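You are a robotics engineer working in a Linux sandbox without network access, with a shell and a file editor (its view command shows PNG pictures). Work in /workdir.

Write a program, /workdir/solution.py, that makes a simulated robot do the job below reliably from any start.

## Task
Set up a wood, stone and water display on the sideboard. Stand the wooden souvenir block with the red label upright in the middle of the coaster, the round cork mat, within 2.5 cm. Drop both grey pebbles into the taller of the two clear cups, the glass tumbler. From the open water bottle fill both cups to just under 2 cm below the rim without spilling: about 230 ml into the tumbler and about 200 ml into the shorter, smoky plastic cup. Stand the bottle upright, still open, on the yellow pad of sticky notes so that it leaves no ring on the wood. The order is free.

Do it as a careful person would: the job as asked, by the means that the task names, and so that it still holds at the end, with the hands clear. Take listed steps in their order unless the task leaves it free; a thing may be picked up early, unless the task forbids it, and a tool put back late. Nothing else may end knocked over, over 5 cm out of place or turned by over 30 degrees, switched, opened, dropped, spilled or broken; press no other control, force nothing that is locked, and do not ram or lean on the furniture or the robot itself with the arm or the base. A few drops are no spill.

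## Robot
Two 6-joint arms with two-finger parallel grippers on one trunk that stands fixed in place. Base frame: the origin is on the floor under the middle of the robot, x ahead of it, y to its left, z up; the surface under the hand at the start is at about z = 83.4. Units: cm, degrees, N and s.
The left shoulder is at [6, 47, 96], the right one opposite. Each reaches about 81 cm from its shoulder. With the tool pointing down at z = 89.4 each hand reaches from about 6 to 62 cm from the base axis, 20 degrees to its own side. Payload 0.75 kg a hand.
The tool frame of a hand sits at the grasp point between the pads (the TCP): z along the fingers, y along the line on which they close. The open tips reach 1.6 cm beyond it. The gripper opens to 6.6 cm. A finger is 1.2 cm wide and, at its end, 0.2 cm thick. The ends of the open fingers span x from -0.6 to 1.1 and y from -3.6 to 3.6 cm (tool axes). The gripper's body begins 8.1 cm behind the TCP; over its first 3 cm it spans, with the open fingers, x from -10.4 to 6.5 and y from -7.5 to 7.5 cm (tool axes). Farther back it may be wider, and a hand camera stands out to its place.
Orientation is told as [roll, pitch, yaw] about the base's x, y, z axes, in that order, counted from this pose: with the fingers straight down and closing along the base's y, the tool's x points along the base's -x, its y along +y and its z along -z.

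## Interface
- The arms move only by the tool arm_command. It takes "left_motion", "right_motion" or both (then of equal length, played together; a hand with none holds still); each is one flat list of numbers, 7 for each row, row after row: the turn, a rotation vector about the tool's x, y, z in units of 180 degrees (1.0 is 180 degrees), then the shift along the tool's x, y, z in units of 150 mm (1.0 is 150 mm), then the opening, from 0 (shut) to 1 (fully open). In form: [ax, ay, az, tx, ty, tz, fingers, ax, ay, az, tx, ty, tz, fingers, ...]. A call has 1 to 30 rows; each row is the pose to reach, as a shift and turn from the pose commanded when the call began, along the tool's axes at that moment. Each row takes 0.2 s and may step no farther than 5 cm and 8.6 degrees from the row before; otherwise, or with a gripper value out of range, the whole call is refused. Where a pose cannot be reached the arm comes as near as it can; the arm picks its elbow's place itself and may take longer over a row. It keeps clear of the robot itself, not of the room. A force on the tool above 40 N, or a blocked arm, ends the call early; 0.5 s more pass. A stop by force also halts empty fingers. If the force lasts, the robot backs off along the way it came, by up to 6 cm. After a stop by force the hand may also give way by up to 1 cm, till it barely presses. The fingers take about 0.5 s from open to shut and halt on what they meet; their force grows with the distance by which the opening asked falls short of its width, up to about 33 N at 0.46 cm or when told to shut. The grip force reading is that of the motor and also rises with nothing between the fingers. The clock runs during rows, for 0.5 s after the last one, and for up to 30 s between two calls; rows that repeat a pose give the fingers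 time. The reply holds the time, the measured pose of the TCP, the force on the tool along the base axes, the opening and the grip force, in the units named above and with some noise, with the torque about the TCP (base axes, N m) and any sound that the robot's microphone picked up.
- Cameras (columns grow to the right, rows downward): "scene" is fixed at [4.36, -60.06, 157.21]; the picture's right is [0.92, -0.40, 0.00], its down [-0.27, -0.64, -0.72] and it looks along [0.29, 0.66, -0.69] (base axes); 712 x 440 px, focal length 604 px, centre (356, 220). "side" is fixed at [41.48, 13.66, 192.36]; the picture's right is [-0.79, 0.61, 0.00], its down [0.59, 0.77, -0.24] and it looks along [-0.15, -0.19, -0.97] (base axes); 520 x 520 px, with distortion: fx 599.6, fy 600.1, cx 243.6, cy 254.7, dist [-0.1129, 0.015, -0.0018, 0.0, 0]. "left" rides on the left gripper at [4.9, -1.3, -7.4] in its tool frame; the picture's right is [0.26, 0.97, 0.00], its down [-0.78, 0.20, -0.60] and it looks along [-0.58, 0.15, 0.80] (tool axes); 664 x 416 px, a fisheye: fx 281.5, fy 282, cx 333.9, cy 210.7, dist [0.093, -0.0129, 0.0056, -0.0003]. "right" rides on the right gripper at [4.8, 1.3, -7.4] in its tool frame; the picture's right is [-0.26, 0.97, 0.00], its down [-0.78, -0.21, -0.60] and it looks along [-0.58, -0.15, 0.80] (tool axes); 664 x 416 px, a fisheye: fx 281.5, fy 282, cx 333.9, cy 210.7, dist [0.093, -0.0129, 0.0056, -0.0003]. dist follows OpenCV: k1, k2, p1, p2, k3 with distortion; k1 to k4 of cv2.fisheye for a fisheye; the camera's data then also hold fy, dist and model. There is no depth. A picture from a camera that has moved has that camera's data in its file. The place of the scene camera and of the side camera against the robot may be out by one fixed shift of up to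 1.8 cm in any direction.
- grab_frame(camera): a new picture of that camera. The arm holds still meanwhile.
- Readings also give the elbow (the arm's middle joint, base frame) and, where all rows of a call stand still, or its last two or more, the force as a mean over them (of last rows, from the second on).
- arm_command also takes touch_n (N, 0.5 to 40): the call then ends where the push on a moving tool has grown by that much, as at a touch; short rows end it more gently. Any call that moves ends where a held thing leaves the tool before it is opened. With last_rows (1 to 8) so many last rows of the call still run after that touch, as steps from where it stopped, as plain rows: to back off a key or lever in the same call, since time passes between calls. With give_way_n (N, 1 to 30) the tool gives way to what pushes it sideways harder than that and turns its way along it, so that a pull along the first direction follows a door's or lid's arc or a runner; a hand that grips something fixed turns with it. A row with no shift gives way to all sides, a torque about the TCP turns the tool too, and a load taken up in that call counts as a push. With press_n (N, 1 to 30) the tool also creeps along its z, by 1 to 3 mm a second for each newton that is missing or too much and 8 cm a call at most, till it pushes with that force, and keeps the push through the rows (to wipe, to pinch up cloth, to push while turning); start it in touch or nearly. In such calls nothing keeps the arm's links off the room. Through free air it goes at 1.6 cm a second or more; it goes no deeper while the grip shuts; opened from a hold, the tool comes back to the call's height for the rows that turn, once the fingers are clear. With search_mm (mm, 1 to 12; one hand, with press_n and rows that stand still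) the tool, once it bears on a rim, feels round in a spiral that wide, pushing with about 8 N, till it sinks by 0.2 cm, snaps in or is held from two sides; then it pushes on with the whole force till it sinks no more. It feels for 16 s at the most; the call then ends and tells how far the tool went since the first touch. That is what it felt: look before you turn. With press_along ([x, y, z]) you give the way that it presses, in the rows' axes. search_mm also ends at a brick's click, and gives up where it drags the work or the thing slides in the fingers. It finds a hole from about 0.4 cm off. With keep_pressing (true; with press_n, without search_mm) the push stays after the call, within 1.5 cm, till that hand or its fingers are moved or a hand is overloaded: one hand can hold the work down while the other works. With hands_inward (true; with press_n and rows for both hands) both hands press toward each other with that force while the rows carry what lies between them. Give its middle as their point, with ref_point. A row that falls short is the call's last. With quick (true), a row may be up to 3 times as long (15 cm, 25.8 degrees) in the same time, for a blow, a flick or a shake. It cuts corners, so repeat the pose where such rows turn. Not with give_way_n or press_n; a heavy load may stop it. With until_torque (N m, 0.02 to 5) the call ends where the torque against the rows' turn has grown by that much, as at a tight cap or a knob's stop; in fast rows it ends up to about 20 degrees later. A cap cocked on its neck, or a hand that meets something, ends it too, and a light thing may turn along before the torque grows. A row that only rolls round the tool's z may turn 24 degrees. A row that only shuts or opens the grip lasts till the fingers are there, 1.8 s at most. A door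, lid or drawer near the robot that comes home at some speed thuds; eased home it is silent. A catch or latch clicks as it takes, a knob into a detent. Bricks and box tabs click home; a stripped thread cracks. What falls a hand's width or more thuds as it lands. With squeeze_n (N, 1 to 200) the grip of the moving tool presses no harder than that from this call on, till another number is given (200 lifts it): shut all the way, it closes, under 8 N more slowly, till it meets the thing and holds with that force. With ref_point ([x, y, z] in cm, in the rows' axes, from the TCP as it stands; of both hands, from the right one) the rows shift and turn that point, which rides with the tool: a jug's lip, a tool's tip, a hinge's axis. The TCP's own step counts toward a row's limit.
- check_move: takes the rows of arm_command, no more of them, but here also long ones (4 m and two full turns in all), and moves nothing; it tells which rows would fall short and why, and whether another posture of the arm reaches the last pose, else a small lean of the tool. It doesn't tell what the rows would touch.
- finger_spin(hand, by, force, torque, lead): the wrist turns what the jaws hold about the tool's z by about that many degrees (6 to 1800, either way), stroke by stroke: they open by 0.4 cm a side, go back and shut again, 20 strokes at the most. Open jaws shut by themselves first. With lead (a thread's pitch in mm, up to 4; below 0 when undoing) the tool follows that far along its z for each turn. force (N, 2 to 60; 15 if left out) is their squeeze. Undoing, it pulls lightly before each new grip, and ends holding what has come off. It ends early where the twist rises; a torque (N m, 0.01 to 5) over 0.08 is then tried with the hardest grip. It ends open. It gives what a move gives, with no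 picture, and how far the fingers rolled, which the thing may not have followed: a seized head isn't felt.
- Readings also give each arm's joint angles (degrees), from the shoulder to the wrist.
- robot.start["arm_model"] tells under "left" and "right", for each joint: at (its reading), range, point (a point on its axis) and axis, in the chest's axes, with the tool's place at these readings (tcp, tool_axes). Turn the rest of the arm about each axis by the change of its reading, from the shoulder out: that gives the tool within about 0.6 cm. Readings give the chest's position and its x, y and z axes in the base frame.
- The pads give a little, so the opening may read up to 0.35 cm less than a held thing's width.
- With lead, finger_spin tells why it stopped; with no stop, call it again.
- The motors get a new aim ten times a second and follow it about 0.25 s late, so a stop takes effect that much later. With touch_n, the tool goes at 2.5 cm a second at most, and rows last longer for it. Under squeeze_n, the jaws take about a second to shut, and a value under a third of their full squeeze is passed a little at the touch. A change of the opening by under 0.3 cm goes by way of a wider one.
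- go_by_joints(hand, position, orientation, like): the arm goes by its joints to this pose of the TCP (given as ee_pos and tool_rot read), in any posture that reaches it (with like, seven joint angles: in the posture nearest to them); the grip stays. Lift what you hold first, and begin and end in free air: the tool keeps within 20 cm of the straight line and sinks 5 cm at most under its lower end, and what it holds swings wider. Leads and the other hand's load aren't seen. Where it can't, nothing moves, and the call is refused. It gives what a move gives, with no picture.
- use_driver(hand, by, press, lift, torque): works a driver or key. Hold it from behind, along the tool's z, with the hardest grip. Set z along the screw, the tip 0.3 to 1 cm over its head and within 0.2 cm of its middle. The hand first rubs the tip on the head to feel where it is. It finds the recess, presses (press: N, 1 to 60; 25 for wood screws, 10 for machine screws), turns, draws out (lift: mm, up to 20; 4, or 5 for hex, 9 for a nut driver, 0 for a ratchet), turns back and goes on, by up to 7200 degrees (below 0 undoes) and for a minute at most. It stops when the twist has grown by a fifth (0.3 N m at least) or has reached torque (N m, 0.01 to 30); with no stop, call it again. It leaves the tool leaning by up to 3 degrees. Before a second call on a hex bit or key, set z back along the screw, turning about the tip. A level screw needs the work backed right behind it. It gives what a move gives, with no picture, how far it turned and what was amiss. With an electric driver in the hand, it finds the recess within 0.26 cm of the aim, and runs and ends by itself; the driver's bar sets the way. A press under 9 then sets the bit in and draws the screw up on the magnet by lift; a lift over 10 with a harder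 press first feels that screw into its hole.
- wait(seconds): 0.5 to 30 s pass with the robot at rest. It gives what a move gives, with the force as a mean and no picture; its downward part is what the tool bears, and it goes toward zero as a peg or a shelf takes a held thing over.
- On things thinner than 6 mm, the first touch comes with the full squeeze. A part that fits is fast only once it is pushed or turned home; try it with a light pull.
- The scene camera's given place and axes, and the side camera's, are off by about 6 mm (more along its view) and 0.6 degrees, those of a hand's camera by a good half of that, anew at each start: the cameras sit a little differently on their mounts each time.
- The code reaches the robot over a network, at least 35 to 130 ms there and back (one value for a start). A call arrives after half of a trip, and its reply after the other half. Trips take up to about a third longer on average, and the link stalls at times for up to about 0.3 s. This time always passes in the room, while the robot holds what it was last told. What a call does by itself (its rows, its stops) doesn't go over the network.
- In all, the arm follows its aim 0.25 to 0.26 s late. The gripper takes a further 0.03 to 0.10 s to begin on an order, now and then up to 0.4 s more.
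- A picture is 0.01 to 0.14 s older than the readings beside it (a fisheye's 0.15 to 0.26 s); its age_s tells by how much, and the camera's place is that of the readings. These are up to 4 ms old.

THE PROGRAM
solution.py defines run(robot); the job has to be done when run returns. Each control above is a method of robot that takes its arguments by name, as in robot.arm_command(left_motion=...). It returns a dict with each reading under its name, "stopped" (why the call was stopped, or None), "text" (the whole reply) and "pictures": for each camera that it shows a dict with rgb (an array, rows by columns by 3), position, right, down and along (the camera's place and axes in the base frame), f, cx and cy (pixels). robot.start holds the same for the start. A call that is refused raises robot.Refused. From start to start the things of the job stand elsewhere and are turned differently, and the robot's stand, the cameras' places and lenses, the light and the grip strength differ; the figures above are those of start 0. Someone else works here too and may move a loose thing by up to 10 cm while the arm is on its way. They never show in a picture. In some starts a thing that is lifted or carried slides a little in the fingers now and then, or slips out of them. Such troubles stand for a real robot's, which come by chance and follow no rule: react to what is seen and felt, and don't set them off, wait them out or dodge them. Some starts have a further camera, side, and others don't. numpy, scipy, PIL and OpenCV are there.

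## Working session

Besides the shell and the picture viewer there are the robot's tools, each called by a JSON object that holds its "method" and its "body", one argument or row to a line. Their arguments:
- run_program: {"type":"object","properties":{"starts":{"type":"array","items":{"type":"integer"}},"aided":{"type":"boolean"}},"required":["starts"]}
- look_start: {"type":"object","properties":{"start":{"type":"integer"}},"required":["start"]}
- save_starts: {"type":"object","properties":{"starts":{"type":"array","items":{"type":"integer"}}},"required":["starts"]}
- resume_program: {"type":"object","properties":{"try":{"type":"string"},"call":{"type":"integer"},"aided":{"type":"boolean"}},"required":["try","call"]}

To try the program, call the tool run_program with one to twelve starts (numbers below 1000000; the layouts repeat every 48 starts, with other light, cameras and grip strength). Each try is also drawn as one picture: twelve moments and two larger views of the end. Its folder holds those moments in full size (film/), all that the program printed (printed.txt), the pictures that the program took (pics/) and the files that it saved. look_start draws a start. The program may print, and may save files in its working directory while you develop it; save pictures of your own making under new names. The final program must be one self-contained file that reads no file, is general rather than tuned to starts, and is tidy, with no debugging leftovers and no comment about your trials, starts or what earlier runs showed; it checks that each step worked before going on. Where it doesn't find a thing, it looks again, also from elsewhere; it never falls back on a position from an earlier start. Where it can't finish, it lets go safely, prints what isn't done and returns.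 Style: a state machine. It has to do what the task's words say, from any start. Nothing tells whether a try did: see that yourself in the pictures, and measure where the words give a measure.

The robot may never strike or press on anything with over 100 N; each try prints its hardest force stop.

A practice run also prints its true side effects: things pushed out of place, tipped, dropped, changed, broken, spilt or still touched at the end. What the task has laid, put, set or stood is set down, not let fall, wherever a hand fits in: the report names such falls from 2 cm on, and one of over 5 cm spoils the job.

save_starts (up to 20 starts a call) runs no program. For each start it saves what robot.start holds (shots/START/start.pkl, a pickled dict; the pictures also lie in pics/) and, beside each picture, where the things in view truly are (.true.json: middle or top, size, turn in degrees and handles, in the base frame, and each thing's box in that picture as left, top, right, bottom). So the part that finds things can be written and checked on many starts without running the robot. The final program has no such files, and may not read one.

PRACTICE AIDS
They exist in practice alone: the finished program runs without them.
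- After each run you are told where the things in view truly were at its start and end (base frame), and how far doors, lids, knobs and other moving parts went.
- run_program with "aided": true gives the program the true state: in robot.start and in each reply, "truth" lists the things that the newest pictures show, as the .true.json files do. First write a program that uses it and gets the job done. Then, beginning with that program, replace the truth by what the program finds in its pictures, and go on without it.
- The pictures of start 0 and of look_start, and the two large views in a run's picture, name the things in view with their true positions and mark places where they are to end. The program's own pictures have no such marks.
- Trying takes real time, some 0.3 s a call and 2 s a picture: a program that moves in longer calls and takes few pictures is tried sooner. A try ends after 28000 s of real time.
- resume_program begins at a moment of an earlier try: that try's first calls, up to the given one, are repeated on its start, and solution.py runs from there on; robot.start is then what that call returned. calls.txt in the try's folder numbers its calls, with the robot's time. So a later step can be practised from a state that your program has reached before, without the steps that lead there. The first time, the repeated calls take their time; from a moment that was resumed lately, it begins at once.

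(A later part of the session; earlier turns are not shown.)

```bash
cd /workdir && cat src/90_job.py src/80_water.py
```

```text
# ---------------------------------------------------------------- the job

# Poses high over the sideboard: x, y and z of the TCP, and the tool's heading and dip.
HOMES = {"left": (24, 44, 117, 0, 85), "right": (26, -46, 117, 0, 85)}
SURVEY = {"right": [(28, -46, 116, 0, 85), (28, -30, 116, 0, 85), (28, -14, 116, 0, 85), (26, -3, 113, 10, 78),
                    (36, -13, 114, 0, 85), (37, -26, 115, 0, 88), (37, -42, 115, 0, 88)],
          "left": [(26, 30, 116, 0, 85), (26, 14, 116, 0, 85), (26, 3, 113, -10, 78)]}
SECOND_SURVEY = {"right": [(20, -38, 113, 15, 80), (20, -20, 113, 0, 80), (31, -9, 113, -30, 85), (35, -34, 113, 30, 85)],
                 "left": [(20, 22, 113, 0, 80), (20, 5, 113, -20, 80), (31, 9, 113, -30, 85)]}
HELD_DOUBT = (0.06, 0.7, 0.1, 0.02)
PATIENCE = 5
TASKS = {"block": "stand the block on the coaster", "pebble 1": "drop one pebble into the tumbler",
         "pebble 2": "drop the other pebble into the tumbler", "tumbler": "fill the tumbler",
         "cup": "fill the plastic cup", "bottle": "stand the bottle on the pad"}


def pose_of(values):
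    return np.array(values[:3], float), tool_axes(*values[3:])


def tilt_of(axes):
    return float(np.degrees(np.arccos(axes[2, 2])))


class Job:
    """A state machine: each state is a method that returns the next one."""

    def __init__(self, robot):
        self.robot = robot
        self.left, self.right = self.hands = Hand(robot, "left"), Hand(robot, "right")
        self.scene, self.water, self.views = Scene(), Water(), []
        self.tasks, self.task = list(TASKS), None
        self.failures = dict.fromkeys([None, *TASKS], 0)

    def run(self):
        state = self.survey
        while state:
            try:
                state = state()
            except (Trouble, self.robot.Refused) as trouble:
                print(f"Trouble: {trouble}.")
                self.failures[self.task] += 1
                state = self.recover if self.failures[self.task] < 2 * PATIENCE else None
        for task in self.tasks:
            print(f"Not done: {TASKS[task]}.")

    # -------------------------------------------------------- means that the states share

    def other(self, hand):
        return self.left if hand is self.right else self.right

    def holder_of(self, name):
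        return next((hand for hand in self.hands if hand.load == name), None)

    def obstacles(self, hand, *without):
        return Obstacles(self.scene.without(self.left.load, self.right.load, *without), self.other(hand).room)

    def go_home(self, hand):
        home = inverse(hand.side, *pose_of(HOMES[hand.side]), 1)[0]
        if not hand.load and np.abs(hand.target - home).max() > 0.15:
            hand.travel(home, self.obstacles(hand))

    def look(self, hand, at):
        """A new picture for finding a thing, without what lies over it or is being carried."""
        view = hand.look()
        for name in LOAD_BALLS:
            holder = self.holder_of(name)
            if name != at and (holder or (name in self.scene.places and SHAPES[kind_of(at)].middle[2] < 1)):
                view = view.hiding(name, *(holder.held_pose() if holder else self.scene.frame(name)))
        return view

    def find(self, name):
        """Look for a thing from one place after another, until the pictures agree on it."""
        views = []
        for _ in range(4):
            options = [(viewpoint(hand, name, self.scene.without(self.other(hand).load), self.other(hand).room,
                                  [70, 60, 80, 50], [30, 36, 42, 50], avoid=[view.camera.place for view in views]), hand)
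                       for hand in self.hands if not hand.load]
            choice, hand = min(options, key=lambda option: option[0].cost)
            hand.set_fingers(FULL_OPENING)
            hand.travel(choice.or_trouble(f"look for the {name}").joints[0], self.obstacles(hand))
            views.append(self.look(hand, name))
            if len(views) > 1 and self.scene.refind(name, views, 13.0):
                return
        raise Trouble(f"the {name} is not to be seen")

    def confirm(self, name, view):
        """A thing's origin and axes in a view. It is trouble if it is not where the move was planned for."""
        planned = self.scene.places[name]
        seen = self.scene.spot(name, view)
        if seen is None or flat_distance(seen[0], planned) > 2.0:
            self.doubted = name if seen is None else None
            raise Trouble(f"the {name} is not where it was")
        return seen

    def see(self, hand, name):
        return self.confirm(name, self.look(hand, name))

    def held(self, hand):
        """Look how the held thing sits in the fingers now."""
        view, shape = hand.look(), SHAPES[hand.load]
        origin, axes = view.tcp + view.tool @ hand.grip[0], view.tool @ hand.grip[1]
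        fitted = [fit(shape, view, origin - slide * axes[:, 2], axes, HELD_DOUBT, 0.6) for slide in (0.0, 0.8, 1.6)]
        scores = [shape.likeness([view.within(*frame)], np.zeros((1, 3)), 0.1)[0] for frame in fitted]
        origin, axes = fitted[int(np.argmax(scores))]
        hand.seen_scores = scores
        hand.seen_grip = (view.tool.T @ (origin - view.tcp), view.tool.T @ axes)

    def watch(self, hand, name, room):
        """A pose from which a hand sees a thing while the other arm fills a room."""
        return viewpoint(hand, name, self.scene.without(self.other(hand).load), np.vstack([room, self.other(hand).room]),
                         [52, 45, 60, 36], [22, 26, 30, 35, 40, 46, 52])

    def stand(self, hand, choice, anchor, tolerance):
        """Stand the held thing with an anchor point on the middle of its support, while the other hand watches."""
        name, watcher, tool = hand.load, self.other(hand), choice.axes[0]
        support, height = SUPPORTS[name]
        eye = self.watch(watcher, support, Body(hand.side, FULL_OPENING).room(choice.joints))
        watcher.set_fingers(FULL_OPENING)
        watcher.travel(eye.or_trouble(f"watch the {support}").joints[0], self.obstacles(watcher))
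        hand.carry(choice.places[0] + 3 * UP, tool, self.obstacles(hand), step=2.0, swing=5.0)
        hand.settle(0.4)
        self.held(hand)
        middle = self.see(watcher, support)[0] + height * UP
        place = middle - tool @ (hand.grip[0] + hand.grip[1] @ anchor)
        hand.touch_down(place, tool, 2.4)
        origin, axes = hand.held_pose()
        self.scene.places[name] = np.r_[origin[:2], np.radians(heading_of(axes[:, 0]))]
        watcher.look()
        hand.way_out = [(hand.pose[0] + later - choice.places[0], tool) for later in choice.places[1:]]
        hand.release(FULL_OPENING)
        hand.back_out()
        view = self.look(watcher, name)
        origin, axes = self.confirm(name, view)
        middle = self.confirm(support, view.hiding(name, origin, axes))[0]
        if flat_distance(origin + axes @ anchor, middle) > tolerance:
            raise Trouble(f"the {name} is not in the middle of the {support}")
        self.tasks.remove(name)

    # -------------------------------------------------------- states

    def survey(self):
        """Photograph the sideboard from above with both hands, calibrate the arms and find the things."""
        if not self.views:
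            self.views = [hand.view_of(self.robot.start["pictures"][hand.side]) for hand in self.hands]
        self.doubted = None
        for hand in (self.right, self.left):
            for values in (SURVEY if len(self.views) < 12 else SECOND_SURVEY)[hand.side]:
                hand.line(*pose_of(values))
                self.views.append(hand.look())
            hand.line(*pose_of(HOMES[hand.side]))
        for hand, offsets in zip(self.hands, calibrate_arms(self.views).values()):
            hand.target, hand.offsets = hand.target + offsets - hand.offsets, offsets
        self.scene.survey(self.views)
        missing = [name for name in NEEDED if name not in self.scene.places]
        if missing:
            print("Not seen:", missing)
            if len(self.views) < 15:
                return self.survey
        return self.choose

    def choose(self):
        """Take up the next task that is open and has not failed too often."""
        needs = {"block": ("block", "coaster"), "bottle": ("bottle", "pad"), "tumbler": ("bottle", "tumbler"),
                 "cup": ("bottle", "cup"), "pebble 1": ("pebble 1", "tumbler"), "pebble 2": ("pebble 2", "tumbler")}
        for task in self.tasks:
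            if self.failures[task] < PATIENCE and all(name in self.scene.places for name in needs[task]):
                self.task, thing = task, needs[task][0]
                holding = any(hand.load == thing for hand in self.hands)
                if task == "block":
                    return self.place_block if holding else self.pick_block
                if kind_of(task) == "pebble":
                    return self.drop_pebble if holding else self.pick_pebble
                return self.pick_bottle if not holding else self.stand_bottle if task == "bottle" else self.pour
        self.task = None
        return self.finish

    def recover(self):
        for hand in self.hands:
            if hand.load and not hand.holds:
                self.doubted = hand.load
                self.scene.places[hand.load][:2] = hand.held_pose()[0][:2]
                hand.load, hand.way_out = None, [(hand.pose[0] + 6 * UP, hand.pose[1])]
            if not hand.load and hand.way_out:
                hand.set_fingers(FULL_OPENING if hand.opening == 0 else hand.opening)
                hand.back_out()
        if self.doubted:
            name, self.doubted = self.doubted, None
            self.find(name)
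        return self.choose if self.scene.places else self.survey

    def pick_block(self):
        pose, spot = self.scene.places["block"], on_table(self.scene.places["coaster"], COASTER_HEIGHT)
        obstacles = Obstacles(self.scene.without("block", "coaster"))
        choice, hand = min(((block_pick(hand, pose, spot, obstacles), hand) for hand in self.hands),
                           key=lambda option: option[0].cost)
        choice.or_trouble("grasp the block")
        self.go_home(self.other(hand))
        hand.set_fingers(FULL_OPENING)
        hand.travel(choice.joints[0], self.obstacles(hand))
        for back in (STAND_OFF / 2, 0.0):
            origin, axes = self.see(hand, "block") if back else (origin, axes)
            places, tools, widths, _ = block_grasps(self.scene.places["block"])
            index = int(choice.values[0])
            place, tool = places[index] + (origin[2] - TABLE) * UP, tools[index]
            hand.way_out = [(place - STAND_OFF * tool[:, 2], tool)]
            hand.line(place - back * tool[:, 2], tool, step=1.5)
            hand.settle()
        hand.grasp("block", origin, axes, (widths[index] - 0.7, widths[index] + 0.7), 200)
        hand.way_out = []
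        hand.shift(3.5 * UP, step=1.0)
        hand.settle(0.5)
        return self.place_block

    def place_block(self):
        hand = self.holder_of("block")
        self.held(hand)
        yaw = np.radians(heading_of(hand.held_pose()[1][:, 0]))
        choice = block_set_down(hand, hand.grip, on_table(self.scene.places["coaster"], COASTER_HEIGHT), yaw,
                                Obstacles(self.scene.without("block", "coaster")), (hand.bend,))
        self.stand(hand, choice.or_trouble("set the block down"), np.array([0, -0.4, 0]), 1.5)
        return self.choose

    def pick_pebble(self):
        hand, name = self.right, self.task
        choice = pebble_pick(hand, self.scene.places[name], Obstacles(self.scene.without(name)))
        if choice.cost > 30 and "bottle" in self.tasks[self.tasks.index(name):] and not self.failures[name]:
            self.failures[name] += 1
            self.tasks.append(self.tasks.pop(self.tasks.index(name)))
            return self.choose
        choice.or_trouble("grasp the pebble")
        self.go_home(self.left)
        hand.set_fingers(PEBBLE_OPENING)
        hand.travel(choice.joints[0], self.obstacles(hand))
        tool = choice.axes[0]
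        origin, _ = self.see(hand, name)
        place = origin - tool @ [0.45, 0, 1.6] + 0.3 * np.hypot(*tool[:2, 2]) * UP
        hand.way_out = [(place - STAND_OFF * tool[:, 2], tool)]
        hand.line(place + UP - 2.5 * tool[:, 2], tool, step=1.5)
        hand.settle(0.3, 2)
        hand.touch_down(place, tool, 0.8)
        hand.grasp(name, origin, np.eye(3), (1.0, 3.2), 20)
        hand.shift(UP, step=0.8)
        hand.back_out()
        return self.drop_pebble

    def drop_pebble(self):
        hand, name = self.right, self.task
        self.go_home(self.left)
        choice = pebble_drop(hand, self.scene.places["tumbler"], self.obstacles(hand, "tumbler"))
        hand.travel(choice.or_trouble("reach into the tumbler").joints[0], self.obstacles(hand))
        origin, _ = self.see(hand, "tumbler")
        tool = choice.axes[0]
        place = origin + (TUMBLER_RIM[0] + (0.7 if "tumbler" not in self.tasks else -0.8)) * UP - tool @ [0.45, 0, 0]
        hand.line(place - 3.5 * tool[:, 2], tool, step=1.5)
        hand.settle()
        hand.line(place, step=1.0)
        hand.settle(0.3)
        hand.way_out = [(place - STAND_OFF * tool[:, 2], tool)]
        hand.release(hand.held_width + 1.0)
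        del self.scene.places[name]
        self.tasks.remove(name)
        hand.back_out()
        hand.look()
        return self.choose

    def pick_bottle(self):
        hand, places = self.right, self.scene.places
        obstacles, options = Obstacles(self.scene.without("bottle")), []
        for dip, bend in itertools.product((10, 20), (1, -1)):
            grip = bottle_grip(dip)
            choice = bottle_stand("right", grip, self.scene.frame("bottle")[0], obstacles, bend)
            later = [pour_choice("right", grip, name, places[name], obstacles, bend).cost
                     for name in RIMS if name in self.tasks and name in places]
            if "pad" in places:
                later.append(bottle_stand("right", grip, on_table(places["pad"], PAD_HEIGHT), obstacles, bend).cost)
            options.append((2 * choice.cost + sum(later), choice))
        choice = min(options, key=lambda option: option[0])[1].or_trouble("grasp the bottle")
        self.go_home(self.left)
        hand.set_fingers(FULL_OPENING)
        hand.travel(choice.joints[-1], self.obstacles(hand))
        tool = choice.axes[0]
        back = STAND_OFF * unit(tool[:, 2] * [1, 1, 0])
        for height in (CONE_HEIGHT, 14.5):
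            origin, axes = self.see(hand, "bottle")
            cone = origin + CONE_HEIGHT * axes[:, 2]
            hand.way_out = [(cone, tool), (cone - back, tool)]
            hand.line(origin + height * axes[:, 2], tool, step=1.2)
            hand.settle(0.12)
        hand.line(origin + GRASP_HEIGHT * axes[:, 2], step=0.5)
        hand.settle(0.2, 2)
        hand.grasp("bottle", origin, axes, (5.4, 6.4), 200)
        hand.way_out = []
        self.held(hand)
        hand.shift(4 * UP, step=0.8)
        hand.settle(0.5)
        return self.choose

    def pour(self):
        hand, name = self.right, self.task
        self.held(hand)
        others = self.scene.without("bottle")
        ways, watch = [], None
        for _ in range(4):
            choice = pour_choice("right", hand.grip, name, others[name], Obstacles(others), hand.bend, ways)
            ways.append(choice.values[0])
            eye = self.watch(self.left, name, hand.body.room(choice.joints[[0, 2, 4, 5]]))
            if watch is None or choice.cost + eye.cost < watch[0].cost + watch[1].cost:
                watch = choice, eye
        choice, eye = watch[0].or_trouble(f"pour into the {name}"), watch[1].or_trouble(f"watch the {name}")
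        self.left.set_fingers(FULL_OPENING)
        self.left.travel(eye.joints[0], self.obstacles(self.left))
        self.see(self.left, name)
        hand.carry(choice.places[0], choice.axes[0], self.obstacles(hand), step=1.5, swing=3.5)
        hand.settle(0.4)
        self.held(hand)
        view = self.look(self.left, name)
        gauge = Gauge(name, view, *self.confirm(name, view))

        def tip(tilt, swing):
            tilts = np.linspace(tilt_of(hand.goal[1] @ hand.grip[1]), tilt, 8)[1:]
            before, then = tilt_of(hand.held_pose()[1]), hand.time
            hand.catch_up(0.5)
            hand.follow(hand.solve(*pouring_poses(hand.grip, name, self.scene.places[name], choice.values, tilts)), swing=swing)
            self.water.run(name, (before, tilt_of(hand.held_pose()[1])), hand.time - then)

        tip(max(self.water.tilt_for(0.3) - 3, POUR_TILTS[0]), 3.0)
        for _ in range(25):
            for _ in range(2):
                flow = np.clip(self.water.missing(name) / 3.5, 5, 13)
                if self.water.missing(name) > 5:
                    tip(min(self.water.tilt_for(flow * 1.15), tilt_of(hand.held_pose()[1]) + 3), 8.0)
            if self.water.missing(name) <= 5:
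                break
            self.water.weigh(name, gauge.levels, gauge.scores(self.left.look(still=False)))
        tip(tilt_of(hand.held_pose()[1]) - 15, 8.0)
        tip(POUR_TILTS[0], 4.0)
        self.water.weigh(name, gauge.levels, gauge.scores(self.left.look()))
        self.tasks.remove(name)
        return self.choose

    def stand_bottle(self):
        hand = self.right
        choice = bottle_stand("right", hand.grip, on_table(self.scene.places["pad"], PAD_HEIGHT),
                              Obstacles(self.scene.without("bottle")), hand.bend)
        self.stand(hand, choice.or_trouble("stand the bottle on the pad"), np.zeros(3), 0.8)
        return self.choose

    def finish(self):
        for hand in self.hands:
            self.go_home(hand)


def run(robot):
    Job(robot).run()
# ---------------------------------------------------------------- water

# Each cup's inside: the height and radius of its bottom and of its rim.
INSIDES = {"tumbler": ((1.35, 3.38), (TUMBLER_RIM[0], 3.72)), "cup": ((0.35, 3.15), (CUP_RIM[0], 3.6))}
FREEBOARD = 1.9
TILT_RANGE = (40, 121)


def inner_radius(name, heights):
    return np.interp(heights, *zip(*INSIDES[name]))


def level_of(name, volume):
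    heights = np.linspace(INSIDES[name][0][0], INSIDES[name][1][0], 50)
    return np.interp(volume, volume_at(name, heights), heights)


def volume_at(name, level):
    (bottom, low), high = INSIDES[name][0], inner_radius(name, level)
    return np.pi * (level - bottom) * (low * low + low * high + high * high) / 3


def head_table():
    """How high the water stands over the bottle's lip, by degrees of tilt (rows) and ml of content (columns)."""
    cells = grid(span(3.0, 0.2), span(3.0, 0.2), np.arange(0.3, BOTTLE_HEIGHT, 0.2))
    cells = cells[np.hypot(cells[:, 0], cells[:, 1]) < np.interp(cells[:, 2], [13.3, 19.3], [3.08, 1.1])]
    return np.array([np.sort((cells[:, 2] - BOTTLE_HEIGHT) * np.cos(tilt) - (cells[:, 0] - 1.1) * np.sin(tilt))[::125]
                     for tilt in np.radians(np.arange(*TILT_RANGE))], np.float32)


class Water:
    """Many guesses at how the bottle empties into the cups, weighed by the levels that the pictures show."""

    def __init__(self, count=4000):
        self.heads, self.chance = head_table(), np.random.default_rng(0)
        self.content = self.chance.uniform(468, self.heads.shape[1] - 1, count)
        self.bias = self.chance.normal(0, 2.0, count)
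        self.ease = 25 * np.exp(self.chance.normal(0, 0.35, count))
        self.poured = {name: np.zeros(count) for name in INSIDES}

    def flows(self, tilt):
        rows = np.clip(tilt + self.bias, TILT_RANGE[0], TILT_RANGE[1] - 1) - TILT_RANGE[0]
        return self.ease * np.maximum(sample(self.heads, np.c_[np.maximum(self.content, 0), rows]), 0) ** 1.5

    def run(self, name, tilts, seconds):
        """Let time pass, in which the tilt goes from one value to another in a quarter of a second or so."""
        for moment in np.arange(0.05, seconds, 0.1):
            out = np.minimum(0.1 * self.flows(np.interp(moment, [0.3, 0.6], tilts)), self.content)
            self.content -= out
            self.poured[name] += out

    def weigh(self, name, levels, scores):
        """Keep the guesses whose level the picture bears out."""
        blurred = self.poured[name] + self.chance.normal(0, 3.0, len(self.bias))
        weights = np.exp(np.interp(level_of(name, blurred), levels, scores))
        kept = self.chance.choice(len(weights), len(weights), p=weights / weights.sum())
        self.poured = {cup: poured[kept] for cup, poured in self.poured.items()}
        self.content = self.content[kept] + self.chance.normal(0, 1.0, len(kept))
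        self.bias = self.bias[kept] + self.chance.normal(0, 0.3, len(kept))
        self.ease = self.ease[kept] * np.exp(self.chance.normal(0, 0.05, len(kept)))
        self.poured[name] = blurred[kept].clip(0)

    def missing(self, name):
        return volume_at(name, RIMS[name][0] - FREEBOARD) - float(np.median(self.poured[name]))

    def tilt_for(self, flow):
        """The least tilt at which about so many ml a second would run."""
        tilts = np.arange(POUR_TILTS[0], POUR_TILTS[-1], 0.25)
        flows = np.array([self.flows(tilt)[:400].mean() for tilt in tilts])
        return float(tilts[np.argmax(flows >= flow)] if flows.max() >= flow else tilts[-1])


class Gauge:
    """Reads a cup's level in the pictures of a camera that stands still, against a picture from before."""

    def __init__(self, name, view, origin, axes):
        camera = view.within(origin, axes).camera
        self.levels = np.arange(INSIDES[name][0][0] - 0.5, RIMS[name][0] - 0.3, 0.05)
        around = np.radians(heading_of(camera.place) + span(55, 2.5))
        radii = inner_radius(name, self.levels)[:, None]
        self.uv = camera.pixels(np.stack([radii * np.cos(around), radii * np.sin(around),
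                                          TABLE + self.levels[:, None] + 0 * around], -1))
        self.before = self.wall(view)

    def wall(self, view):
        return sample(np.log(view.rgb.astype(np.float32).mean(2) + 14.0), self.uv)

    def scores(self, view):
        """For each level, the logarithm of how well the picture bears it out."""
        change = cv2.GaussianBlur(self.wall(view) - self.before, (0, 0), 2.0)
        step = np.tanh(-np.gradient(change, axis=0) / 0.01).mean(1)
        return 4 * np.maximum(step, 0)
```

```bash
cd /workdir && cat src/00_head.py src/10_view.py src/20_arm.py src/30_calib.py
```

```text
"""Set up the wood, stone and water display on the sideboard.

All lengths are in cm and all places in the robot's base frame.
"""
import copy
import itertools

import cv2
import numpy as np
from scipy.optimize import least_squares, minimize
from scipy.spatial.transform import Rotation

TABLE = 83.4
UP = np.array([0.0, 0.0, 1.0])
TOOL_DOWN = np.diag([-1.0, 1.0, -1.0])
FULL_OPENING = 6.6


# ---------------------------------------------------------------- geometry

def unit(v):
    v = np.asarray(v, float)
    return v / (np.linalg.norm(v, axis=-1, keepdims=True) + 1e-12)


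def turn(rotvec):
    """Rotation matrices of rotation vectors (radians)."""
    return Rotation.from_rotvec(np.array(rotvec, float)).as_matrix()


def turn_of(matrix):
    """Rotation vectors (radians) of rotation matrices."""
    return Rotation.from_matrix(matrix).as_rotvec()


def heading_vector(degrees):
    return np.array([np.cos(np.radians(degrees)), np.sin(np.radians(degrees)), 0.0])


def heading_of(v):
    return float(np.degrees(np.arctan2(v[1], v[0])))


def tool_axes(heading, dip, roll=0.0):
    """Axes of a tool that points to a heading, dips below the level and is rolled about itself."""
    angles = np.stack(np.broadcast_arrays(heading, 90.0 + np.asarray(dip), roll), -1)
    return Rotation.from_euler("ZYZ", angles, degrees=True).as_matrix()


def on_table(xy, height=0.0):
    return np.array([xy[0], xy[1], TABLE + height])


def flat_distance(a, b):
    return float(np.hypot(a[0] - b[0], a[1] - b[1]))


def polyline(corners, spacing, closed=False):
    """Points and tangents along the straight pieces between corners."""
    corners = np.asarray(corners, float)
    if closed:
        corners = np.vstack([corners, corners[:1]])
    points, tangents = [], []
    for a, b in zip(corners[:-1], corners[1:]):
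        count = max(2, int(round(np.linalg.norm(b - a) / spacing)))
        points.append(a + (b - a) * ((np.arange(count) + 0.5) / count)[:, None])
        tangents.append(np.tile(unit(b - a), (count, 1)))
    return np.vstack(points), np.vstack(tangents)


def circle(radius, height, count):
    """Points and tangents of a level circle round the z axis."""
    a = (np.arange(count) + 0.5) * 2 * np.pi / count
    return (np.c_[radius * np.cos(a), radius * np.sin(a), np.full(count, float(height))],
            np.c_[-np.sin(a), np.cos(a), np.zeros(count)])


def joined(*parts):
    return tuple(np.concatenate(column, axis=-2) for column in zip(*parts))


# ---------------------------------------------------------------- pictures

def sample(image, uv):
    """Bilinear samples of an image at pixels of any array shape; zero outside."""
    flat = np.asarray(uv, np.float32).reshape(-1, 2)
    count = len(flat)
    flat = np.concatenate([flat, np.zeros((-count % 1024, 2), np.float32)]).reshape(-1, 1024, 2)
    out = cv2.remap(image, flat, None, cv2.INTER_LINEAR)
    return out.reshape((-1,) + image.shape[2:])[:count].reshape(np.shape(uv)[:-1] + image.shape[2:])


class Camera:
    """A hand's fisheye camera at a place, with its axes as the columns of a matrix."""

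    def __init__(self, picture):
        self.place = np.array(picture["position"], float)
        self.axes = turn(turn_of(np.array([picture[k] for k in ("right", "down", "along")], float).T))
        self.focal = np.array([picture["f"], picture.get("fy", picture["f"])], float)
        self.centre = np.array([picture["cx"], picture["cy"]], float)
        self.dist = [float(k) for k in picture["dist"][:4]]
        self.size = picture["rgb"].shape[:2]

    def posed(self, place, axes):
        other = copy.copy(self)
        other.place, other.axes = place, axes
        return other

    def _stretch(self, angle):
        k, a2 = self.dist, angle * angle
        return 1 + a2 * (k[0] + a2 * (k[1] + a2 * (k[2] + a2 * k[3])))

    def pixels(self, points):
        local = (np.asarray(points) - self.place) @ self.axes
        radius = np.hypot(local[..., 0], local[..., 1]) + 1e-9
        angle = np.minimum(np.arctan2(radius, local[..., 2]), 1.6)
        return local[..., :2] * (angle * self._stretch(angle) / radius)[..., None] * self.focal + self.centre

    def rays(self, uv):
        m = (np.asarray(uv, float) - self.centre) / self.focal
        radius = np.hypot(m[..., 0], m[..., 1]) + 1e-9
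        angle = radius
        for _ in range(8):
            angle = radius / self._stretch(angle)
        return np.concatenate([m * (np.sin(angle) / radius)[..., None], np.cos(angle)[..., None]], -1) @ self.axes.T

    def ground(self, uv, height=0.0):
        """Where pixels meet the level plane at a height over the sideboard."""
        ray = self.rays(uv)
        return self.place + ray * ((TABLE + height - self.place[2]) / np.minimum(ray[..., 2], -1e-3))[..., None]

    def carried(self, place, axes):
        """This camera, given in a tool's frame, with the tool at a pose."""
        return self.posed(place + axes @ self.place, axes @ self.axes)

    def outline(self, points, tangents):
        """Pixels and picture normals of points on curves."""
        uv = self.pixels(points)
        along = unit(self.pixels(points + 0.05 * tangents) - uv)
        return uv, np.stack([-along[..., 1], along[..., 0]], -1)


def gradients(rgb, blur):
    """Colour gradients of the picture's logarithm, which hardly depend on the light."""
    log = cv2.GaussianBlur(np.log(rgb.astype(np.float32) + 14.0), (0, 0), blur)
    grey = log.mean(2, keepdims=True)
    log = grey + 0.6 * (log - grey)
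    return cv2.Scharr(log, -1, 1, 0, scale=1 / 32), cv2.Scharr(log, -1, 0, 1, scale=1 / 32)


def edge_tensor(rgb, blur=0.7):
    gx, gy = gradients(rgb, blur)
    return np.dstack([(gx * gx).mean(2), (gx * gy).mean(2), (gy * gy).mean(2)])


def edge_strength(tensor, uv, normals):
    """How fast the picture changes along the normals."""
    t = sample(tensor, uv)
    nx, ny = normals[..., 0], normals[..., 1]
    return np.sqrt(np.maximum(t[..., 0] * nx * nx + 2 * t[..., 1] * nx * ny + t[..., 2] * ny * ny, 0))


def edge_field(tensor, spread, floor):
    """The edges' directions as doubled-angle vectors of length up to one."""
    t = cv2.GaussianBlur(tensor, (0, 0), spread)
    energy = t[..., 0] + t[..., 2] + floor ** 2
    return np.dstack([(t[..., 0] - t[..., 2]) / energy, 2 * t[..., 1] / energy])


def edge_agreement(field, uv, normals):
    """From -1 to 1: how well the picture's edges run along an outline. Texture gives about 0."""
    f = sample(field, uv)
    nx, ny = normals[..., 0], normals[..., 1]
    return f[..., 0] * (nx * nx - ny * ny) + f[..., 1] * 2 * nx * ny


def grid(*axes):
    return np.stack(np.meshgrid(*axes, indexing="ij"), -1).reshape(-1, len(axes))


def span(reach, step):
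    count = int(round(reach / step))
    return np.arange(-count, count + 1) * step


# A finger's corners in tool axes; y counts from its pad.
FINGER_EDGES = (
    [(2.14, 2.04, -3.64), (0.82, 0.15, 1.92)],
    [(0.82, 0.0, 1.92), (0.17, -0.1, 1.39), (-2.44, 0.61, -5.05)],
    [(-1.6, 0.66, -5.33), (0.41, 0.06, -0.21), (1.15, 0.5, -4.2), (1.9, 0.64, -4.95)],
    [(1.8, 0.64, -5.42), (-1.6, 0.66, -5.33)],
)
FINGER_SOLIDS = (
    [(0.82, 0.0, 1.92), (0.82, 0.2, 1.92), (0.17, -0.1, 1.39), (2.14, 2.04, -3.64), (1.83, 0.62, -3.49),
     (-2.44, 0.61, -5.05), (-2.4, 0.61, -5.6), (-2.4, 2.4, -5.6)],
    [(x, y, z) for y in (0.62, 2.5) for x, z in
     ((1.9, -3.55), (2.5, -4.1), (2.72, -4.8), (2.55, -5.4), (2.0, -5.75), (-1.7, -5.75))],
    [(x, y, z) for y in (0.62, 2.5) for x in (-1.7, 2.0) for z in (-5.7, -8.0)],
)


def at_opening(points, side, opening):
    return (np.asarray(points, float) + [-0.05, opening / 2, -0.22]) * [1, side, 1]


def finger_mask(mount, opening, margin):
    """Where a hand's camera sees past its own fingers and inside the lens's circle."""
    mask = np.zeros(mount.size, np.uint8)
    cv2.circle(mask, tuple(int(c) for c in mount.centre), 338, 1, -1)
    for side in (-1, 1):
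        for solid in FINGER_SOLIDS:
            corners = at_opening(solid, side, opening)
            share = np.linspace(0, 1, 7)[:, None, None, None]
            chords = (corners[:, None] * share + corners[None] * (1 - share)).reshape(-1, 3)
            cv2.fillConvexPoly(mask, cv2.convexHull(np.round(mount.pixels(chords)).astype(np.int32)), 0)
    mask[:2] = mask[-2:] = mask[:, :2] = mask[:, -2:] = 0
    return cv2.erode(mask, cv2.getStructuringElement(cv2.MORPH_ELLIPSE, (2 * margin + 1,) * 2))


def calibrate_mount(mount, pictures):
    """The camera's true place on the hand, from where it shows the open fingers."""
    tensor = np.mean([edge_tensor(rgb) for rgb in pictures], 0)
    points, tangents = joined(*[polyline(at_opening(edge, side, FULL_OPENING), 0.25)
                                for edge in FINGER_EDGES for side in (-1, 1)])
    field = np.mean([edge_field(edge_tensor(rgb), 2.5, 0.02) for rgb in pictures], 0)
    shifts = grid(*[span(0.72, 0.08)] * 3)
    _, normals = mount.outline(points, tangents)
    best = shifts[np.argmax(edge_agreement(field, mount.pixels(points - shifts[:, None]), normals).mean(1))]
    for step in (0.03, 0.01):
        shifts = best + grid(*[span(4 * step, step)] * 3)
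        strength = edge_strength(tensor, mount.pixels(points - shifts[:, None]), normals)
        best = shifts[np.argmax(np.sqrt(strength).mean(1))]
    return mount.posed(mount.place + best, mount.axes)


# ---------------------------------------------------------------- the arms' kinematics

JOINT_RANGES = np.radians([[-175, 175], [-104, 70], [2, 178], [-175, 175], [-105, 126], [-175, 175]])
UPPER_ARM, ELBOW_OFFSET, FOREARM, WRIST_TO_TCP = 30.0, 5.95, 30.0, 19.97
SHOULDERS = {"left": np.array([6.0, 47.0, 96.0]), "right": np.array([6.0, -47.0, 96.0])}
JOINT_SIGNS = {"left": np.array([-1, 1, 1, -1, 1, -1]), "right": np.ones(6)}


def about(axis, angles):
    """Rotation matrices about the base's y (1) or z (2) axis, for angles of any array shape."""
    a, b = (axis + 1) % 3, (axis + 2) % 3
    matrix = np.zeros(np.shape(angles) + (3, 3))
    matrix[..., axis, axis] = 1
    matrix[..., a, a] = matrix[..., b, b] = np.cos(angles)
    matrix[..., b, a] = np.sin(angles)
    matrix[..., a, b] = -np.sin(angles)
    return matrix


def forward(side, joints):
    """The TCP, the tool's axes and the elbow for joint angles."""
    q = np.moveaxis(joints * JOINT_SIGNS[side], -1, 0)
    upper = about(2, q[0]) @ about(1, q[1])
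    elbow = SHOULDERS[side] + upper @ [ELBOW_OFFSET, 0, UPPER_ARM]
    fore = upper @ about(1, q[2])
    axes = fore @ about(2, q[3]) @ about(1, q[4]) @ about(2, q[5])
    return elbow + FOREARM * fore[..., 2] + WRIST_TO_TCP * axes[..., 2], axes, elbow


def inverse(side, place, axes, bend):
    """Joint angles for tool poses with the wrist bent one way (1) or the other (-1), and the degrees they spare."""
    wrist = place - WRIST_TO_TCP * axes[..., 2] - SHOULDERS[side]
    upper, lean = np.hypot(ELBOW_OFFSET, UPPER_ARM), np.arctan2(ELBOW_OFFSET, UPPER_ARM)
    cosine = ((wrist ** 2).sum(-1) - upper ** 2 - FOREARM ** 2) / (2 * upper * FOREARM)
    knee = np.arccos(np.clip(cosine, -1, 1))
    q1 = np.arctan2(wrist[..., 1], wrist[..., 0])
    q2 = (np.arctan2(np.hypot(wrist[..., 0], wrist[..., 1]), wrist[..., 2]) - lean
          - np.arctan2(FOREARM * np.sin(knee), upper + FOREARM * np.cos(knee)))
    hand = np.swapaxes(about(2, q1) @ about(1, q2 + knee + lean), -1, -2) @ axes
    joints = np.stack([q1, q2, knee + lean, np.arctan2(bend * hand[..., 1, 2], bend * hand[..., 0, 2]),
                       bend * np.arccos(np.clip(hand[..., 2, 2], -1, 1)),
                       np.arctan2(bend * hand[..., 2, 1], -bend * hand[..., 2, 0])], -1) * JOINT_SIGNS[side]
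    spare = np.minimum(joints - JOINT_RANGES[:, 0], JOINT_RANGES[:, 1] - joints).min(-1)
    spare = np.minimum(spare, np.minimum(np.abs(joints[..., 4]) - 0.15, knee - 0.3))
    return joints, np.degrees(spare)
# ---------------------------------------------------------------- views and the arms' calibration

class View:
    """A picture of a hand's camera, with the joint angles at which it was taken."""

    def __init__(self, side, joints, mount, rgb, mask):
        self.side, self.joints, self.mount, self.rgb, self.mask = side, joints, mount, rgb, mask
        self.tensor = edge_tensor(rgb) * mask[..., None]
        self.colours = cv2.GaussianBlur(np.log(rgb.astype(np.float32) + 14.0), (0, 0), 1.2)
        self.fields = {}
        self.locate(np.zeros(6))

    def locate(self, offsets):
        self.tcp, self.tool, _ = forward(self.side, self.joints + offsets)
        self.camera = self.mount.carried(self.tcp, self.tool)

    def field(self, spread):
        if spread not in self.fields:
            self.fields[spread] = edge_field(self.tensor, spread, 0.012) * self.mask[..., None]
        return self.fields[spread]

    def shows(self, uv):
        return sample(self.mask, uv) > 0

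    def within(self, origin, axes):
        """This view as if a frame at this pose lay on the sideboard at x = y = 0."""
        other = copy.copy(self)
        other.camera = self.camera.posed(TABLE * UP + (self.camera.place - origin) @ axes, axes.T @ self.camera.axes)
        return other

    def hiding(self, name, origin, axes):
        """This view without the part that a thing at a pose covers."""
        other = copy.copy(self)
        other.mask = self.mask.copy()
        for x, y, half_x, half_y, radius, bottom, top in SOLIDS[name]:
            corners = np.array(level_corners(half_x, half_y, 0))[:, None] + dots(radius + 0.3, 0) + [x, y, 0]
            skin = corners.reshape(-1, 1, 3) + np.linspace(max(bottom, 0), top, 6)[:, None] * UP
            cv2.fillConvexPoly(other.mask, cv2.convexHull(self.camera.pixels(origin + skin.reshape(-1, 3) @ axes.T).astype(np.int32)), 0)
        return other

    def features(self):
        """Rays in the camera's axes and descriptors of the picture's distinct spots."""
        grey = cv2.GaussianBlur(np.log(self.rgb.astype(np.float32).mean(2) + 14.0), (0, 0), 0.6)
        grey = np.clip((grey - np.log(14.0)) * 86, 0, 255).astype(np.uint8)
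        spots, looks = cv2.SIFT_create(1500, 3, 0.015, 10).detectAndCompute(grey, cv2.erode(self.mask, None, iterations=2))
        if len(spots) < 2:
            return np.zeros((2, 3)), np.zeros((2, 128))
        rays = self.camera.rays([spot.pt for spot in spots]) @ self.camera.axes
        return rays, np.sqrt(looks / looks.sum(1, keepdims=True))


def ray_gaps(place_a, rays_a, place_b, rays_b):
    """The angle by which two cameras' rays miss each other."""
    base = unit(place_b - place_a)
    levers = np.sqrt((np.cross(rays_a, base) ** 2 + np.cross(rays_b, base) ** 2).sum(-1))
    return (np.cross(rays_a, rays_b) * base).sum(-1) / (levers + 1e-9)


def matched_rays(views):
    """Spots that two views share: the views' numbers and the rays in their cameras' axes."""
    features, found = [view.features() for view in views], []
    for i, j in itertools.combinations(range(len(views)), 2):
        a, b = views[i].camera, views[j].camera
        if not 4 < np.linalg.norm(a.place - b.place) < 36:
            continue
        unlike = np.sqrt(np.maximum(2 - 2 * features[i][1] @ features[j][1].T, 0))
        partner, nearest = unlike.argmin(1), np.partition(unlike, 1, axis=1)
        good = (nearest[:, 0] < 0.8 * nearest[:, 1]) & (unlike.argmin(0)[partner] == np.arange(len(partner)))
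        rays_a, rays_b = features[i][0][good], features[j][0][partner[good]]
        world_a, world_b = rays_a @ a.axes.T, rays_b @ b.axes.T
        good = (np.abs(ray_gaps(a.place, world_a, b.place, world_b)) < 0.1) & ((rays_a * rays_b).sum(1) < 0.998)
        found.append((np.full(good.sum(), i), np.full(good.sum(), j), rays_a[good], rays_b[good]))
    return [np.concatenate(column) for column in zip(*found)]


def calibrate_arms(views):
    """Each arm's true joint angles less its readings, from the spots that its views share. Places the views too."""
    first, second, rays_a, rays_b = matched_rays(views)
    offset_doubt = np.radians([1.0, 1.0, 1.0, 2.0, 2.0, 2.5])
    nudge_doubt = np.r_[np.radians([0.4] * 3), [0.2] * 3]
    sides = np.array([view.side for view in views])
    joints = np.array([view.joints for view in views])
    mount_places = np.array([view.mount.place for view in views])
    mount_axes = np.array([view.mount.axes for view in views])

    def cameras(x):
        tcp, tool = np.zeros((len(views), 3)), np.zeros((len(views), 3, 3))
        for side, offsets in zip(SHOULDERS, x[:12].reshape(2, 6) * offset_doubt):
            tcp[sides == side], tool[sides == side], _ = forward(side, joints[sides == side] + offsets)
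        nudges = x[12:].reshape(-1, 6) * nudge_doubt
        tool = turn(nudges[:, :3]) @ tool
        return tcp + nudges[:, 3:] + np.einsum("nij,nj->ni", tool, mount_places), tool @ mount_axes

    def misfit(x, noise):
        places, axes = cameras(x)
        gaps = ray_gaps(places[first], np.einsum("nij,nj->ni", axes[first], rays_a),
                        places[second], np.einsum("nij,nj->ni", axes[second], rays_b)) / noise
        return np.r_[0.7 * gaps / np.sqrt(1 + gaps ** 2 / 4), x]

    x = np.zeros(12 + 6 * len(views))
    for noise in (0.02, 0.008, 0.003, 0.002):
        x = least_squares(misfit, x, args=(noise,), max_nfev=12).x
    offsets = dict(zip(SHOULDERS, x[:12].reshape(2, 6) * offset_doubt))
    for view, place, axes in zip(views, *cameras(x)):
        view.locate(offsets[view.side])
        view.camera = view.camera.posed(place, axes)
    return offsets
```

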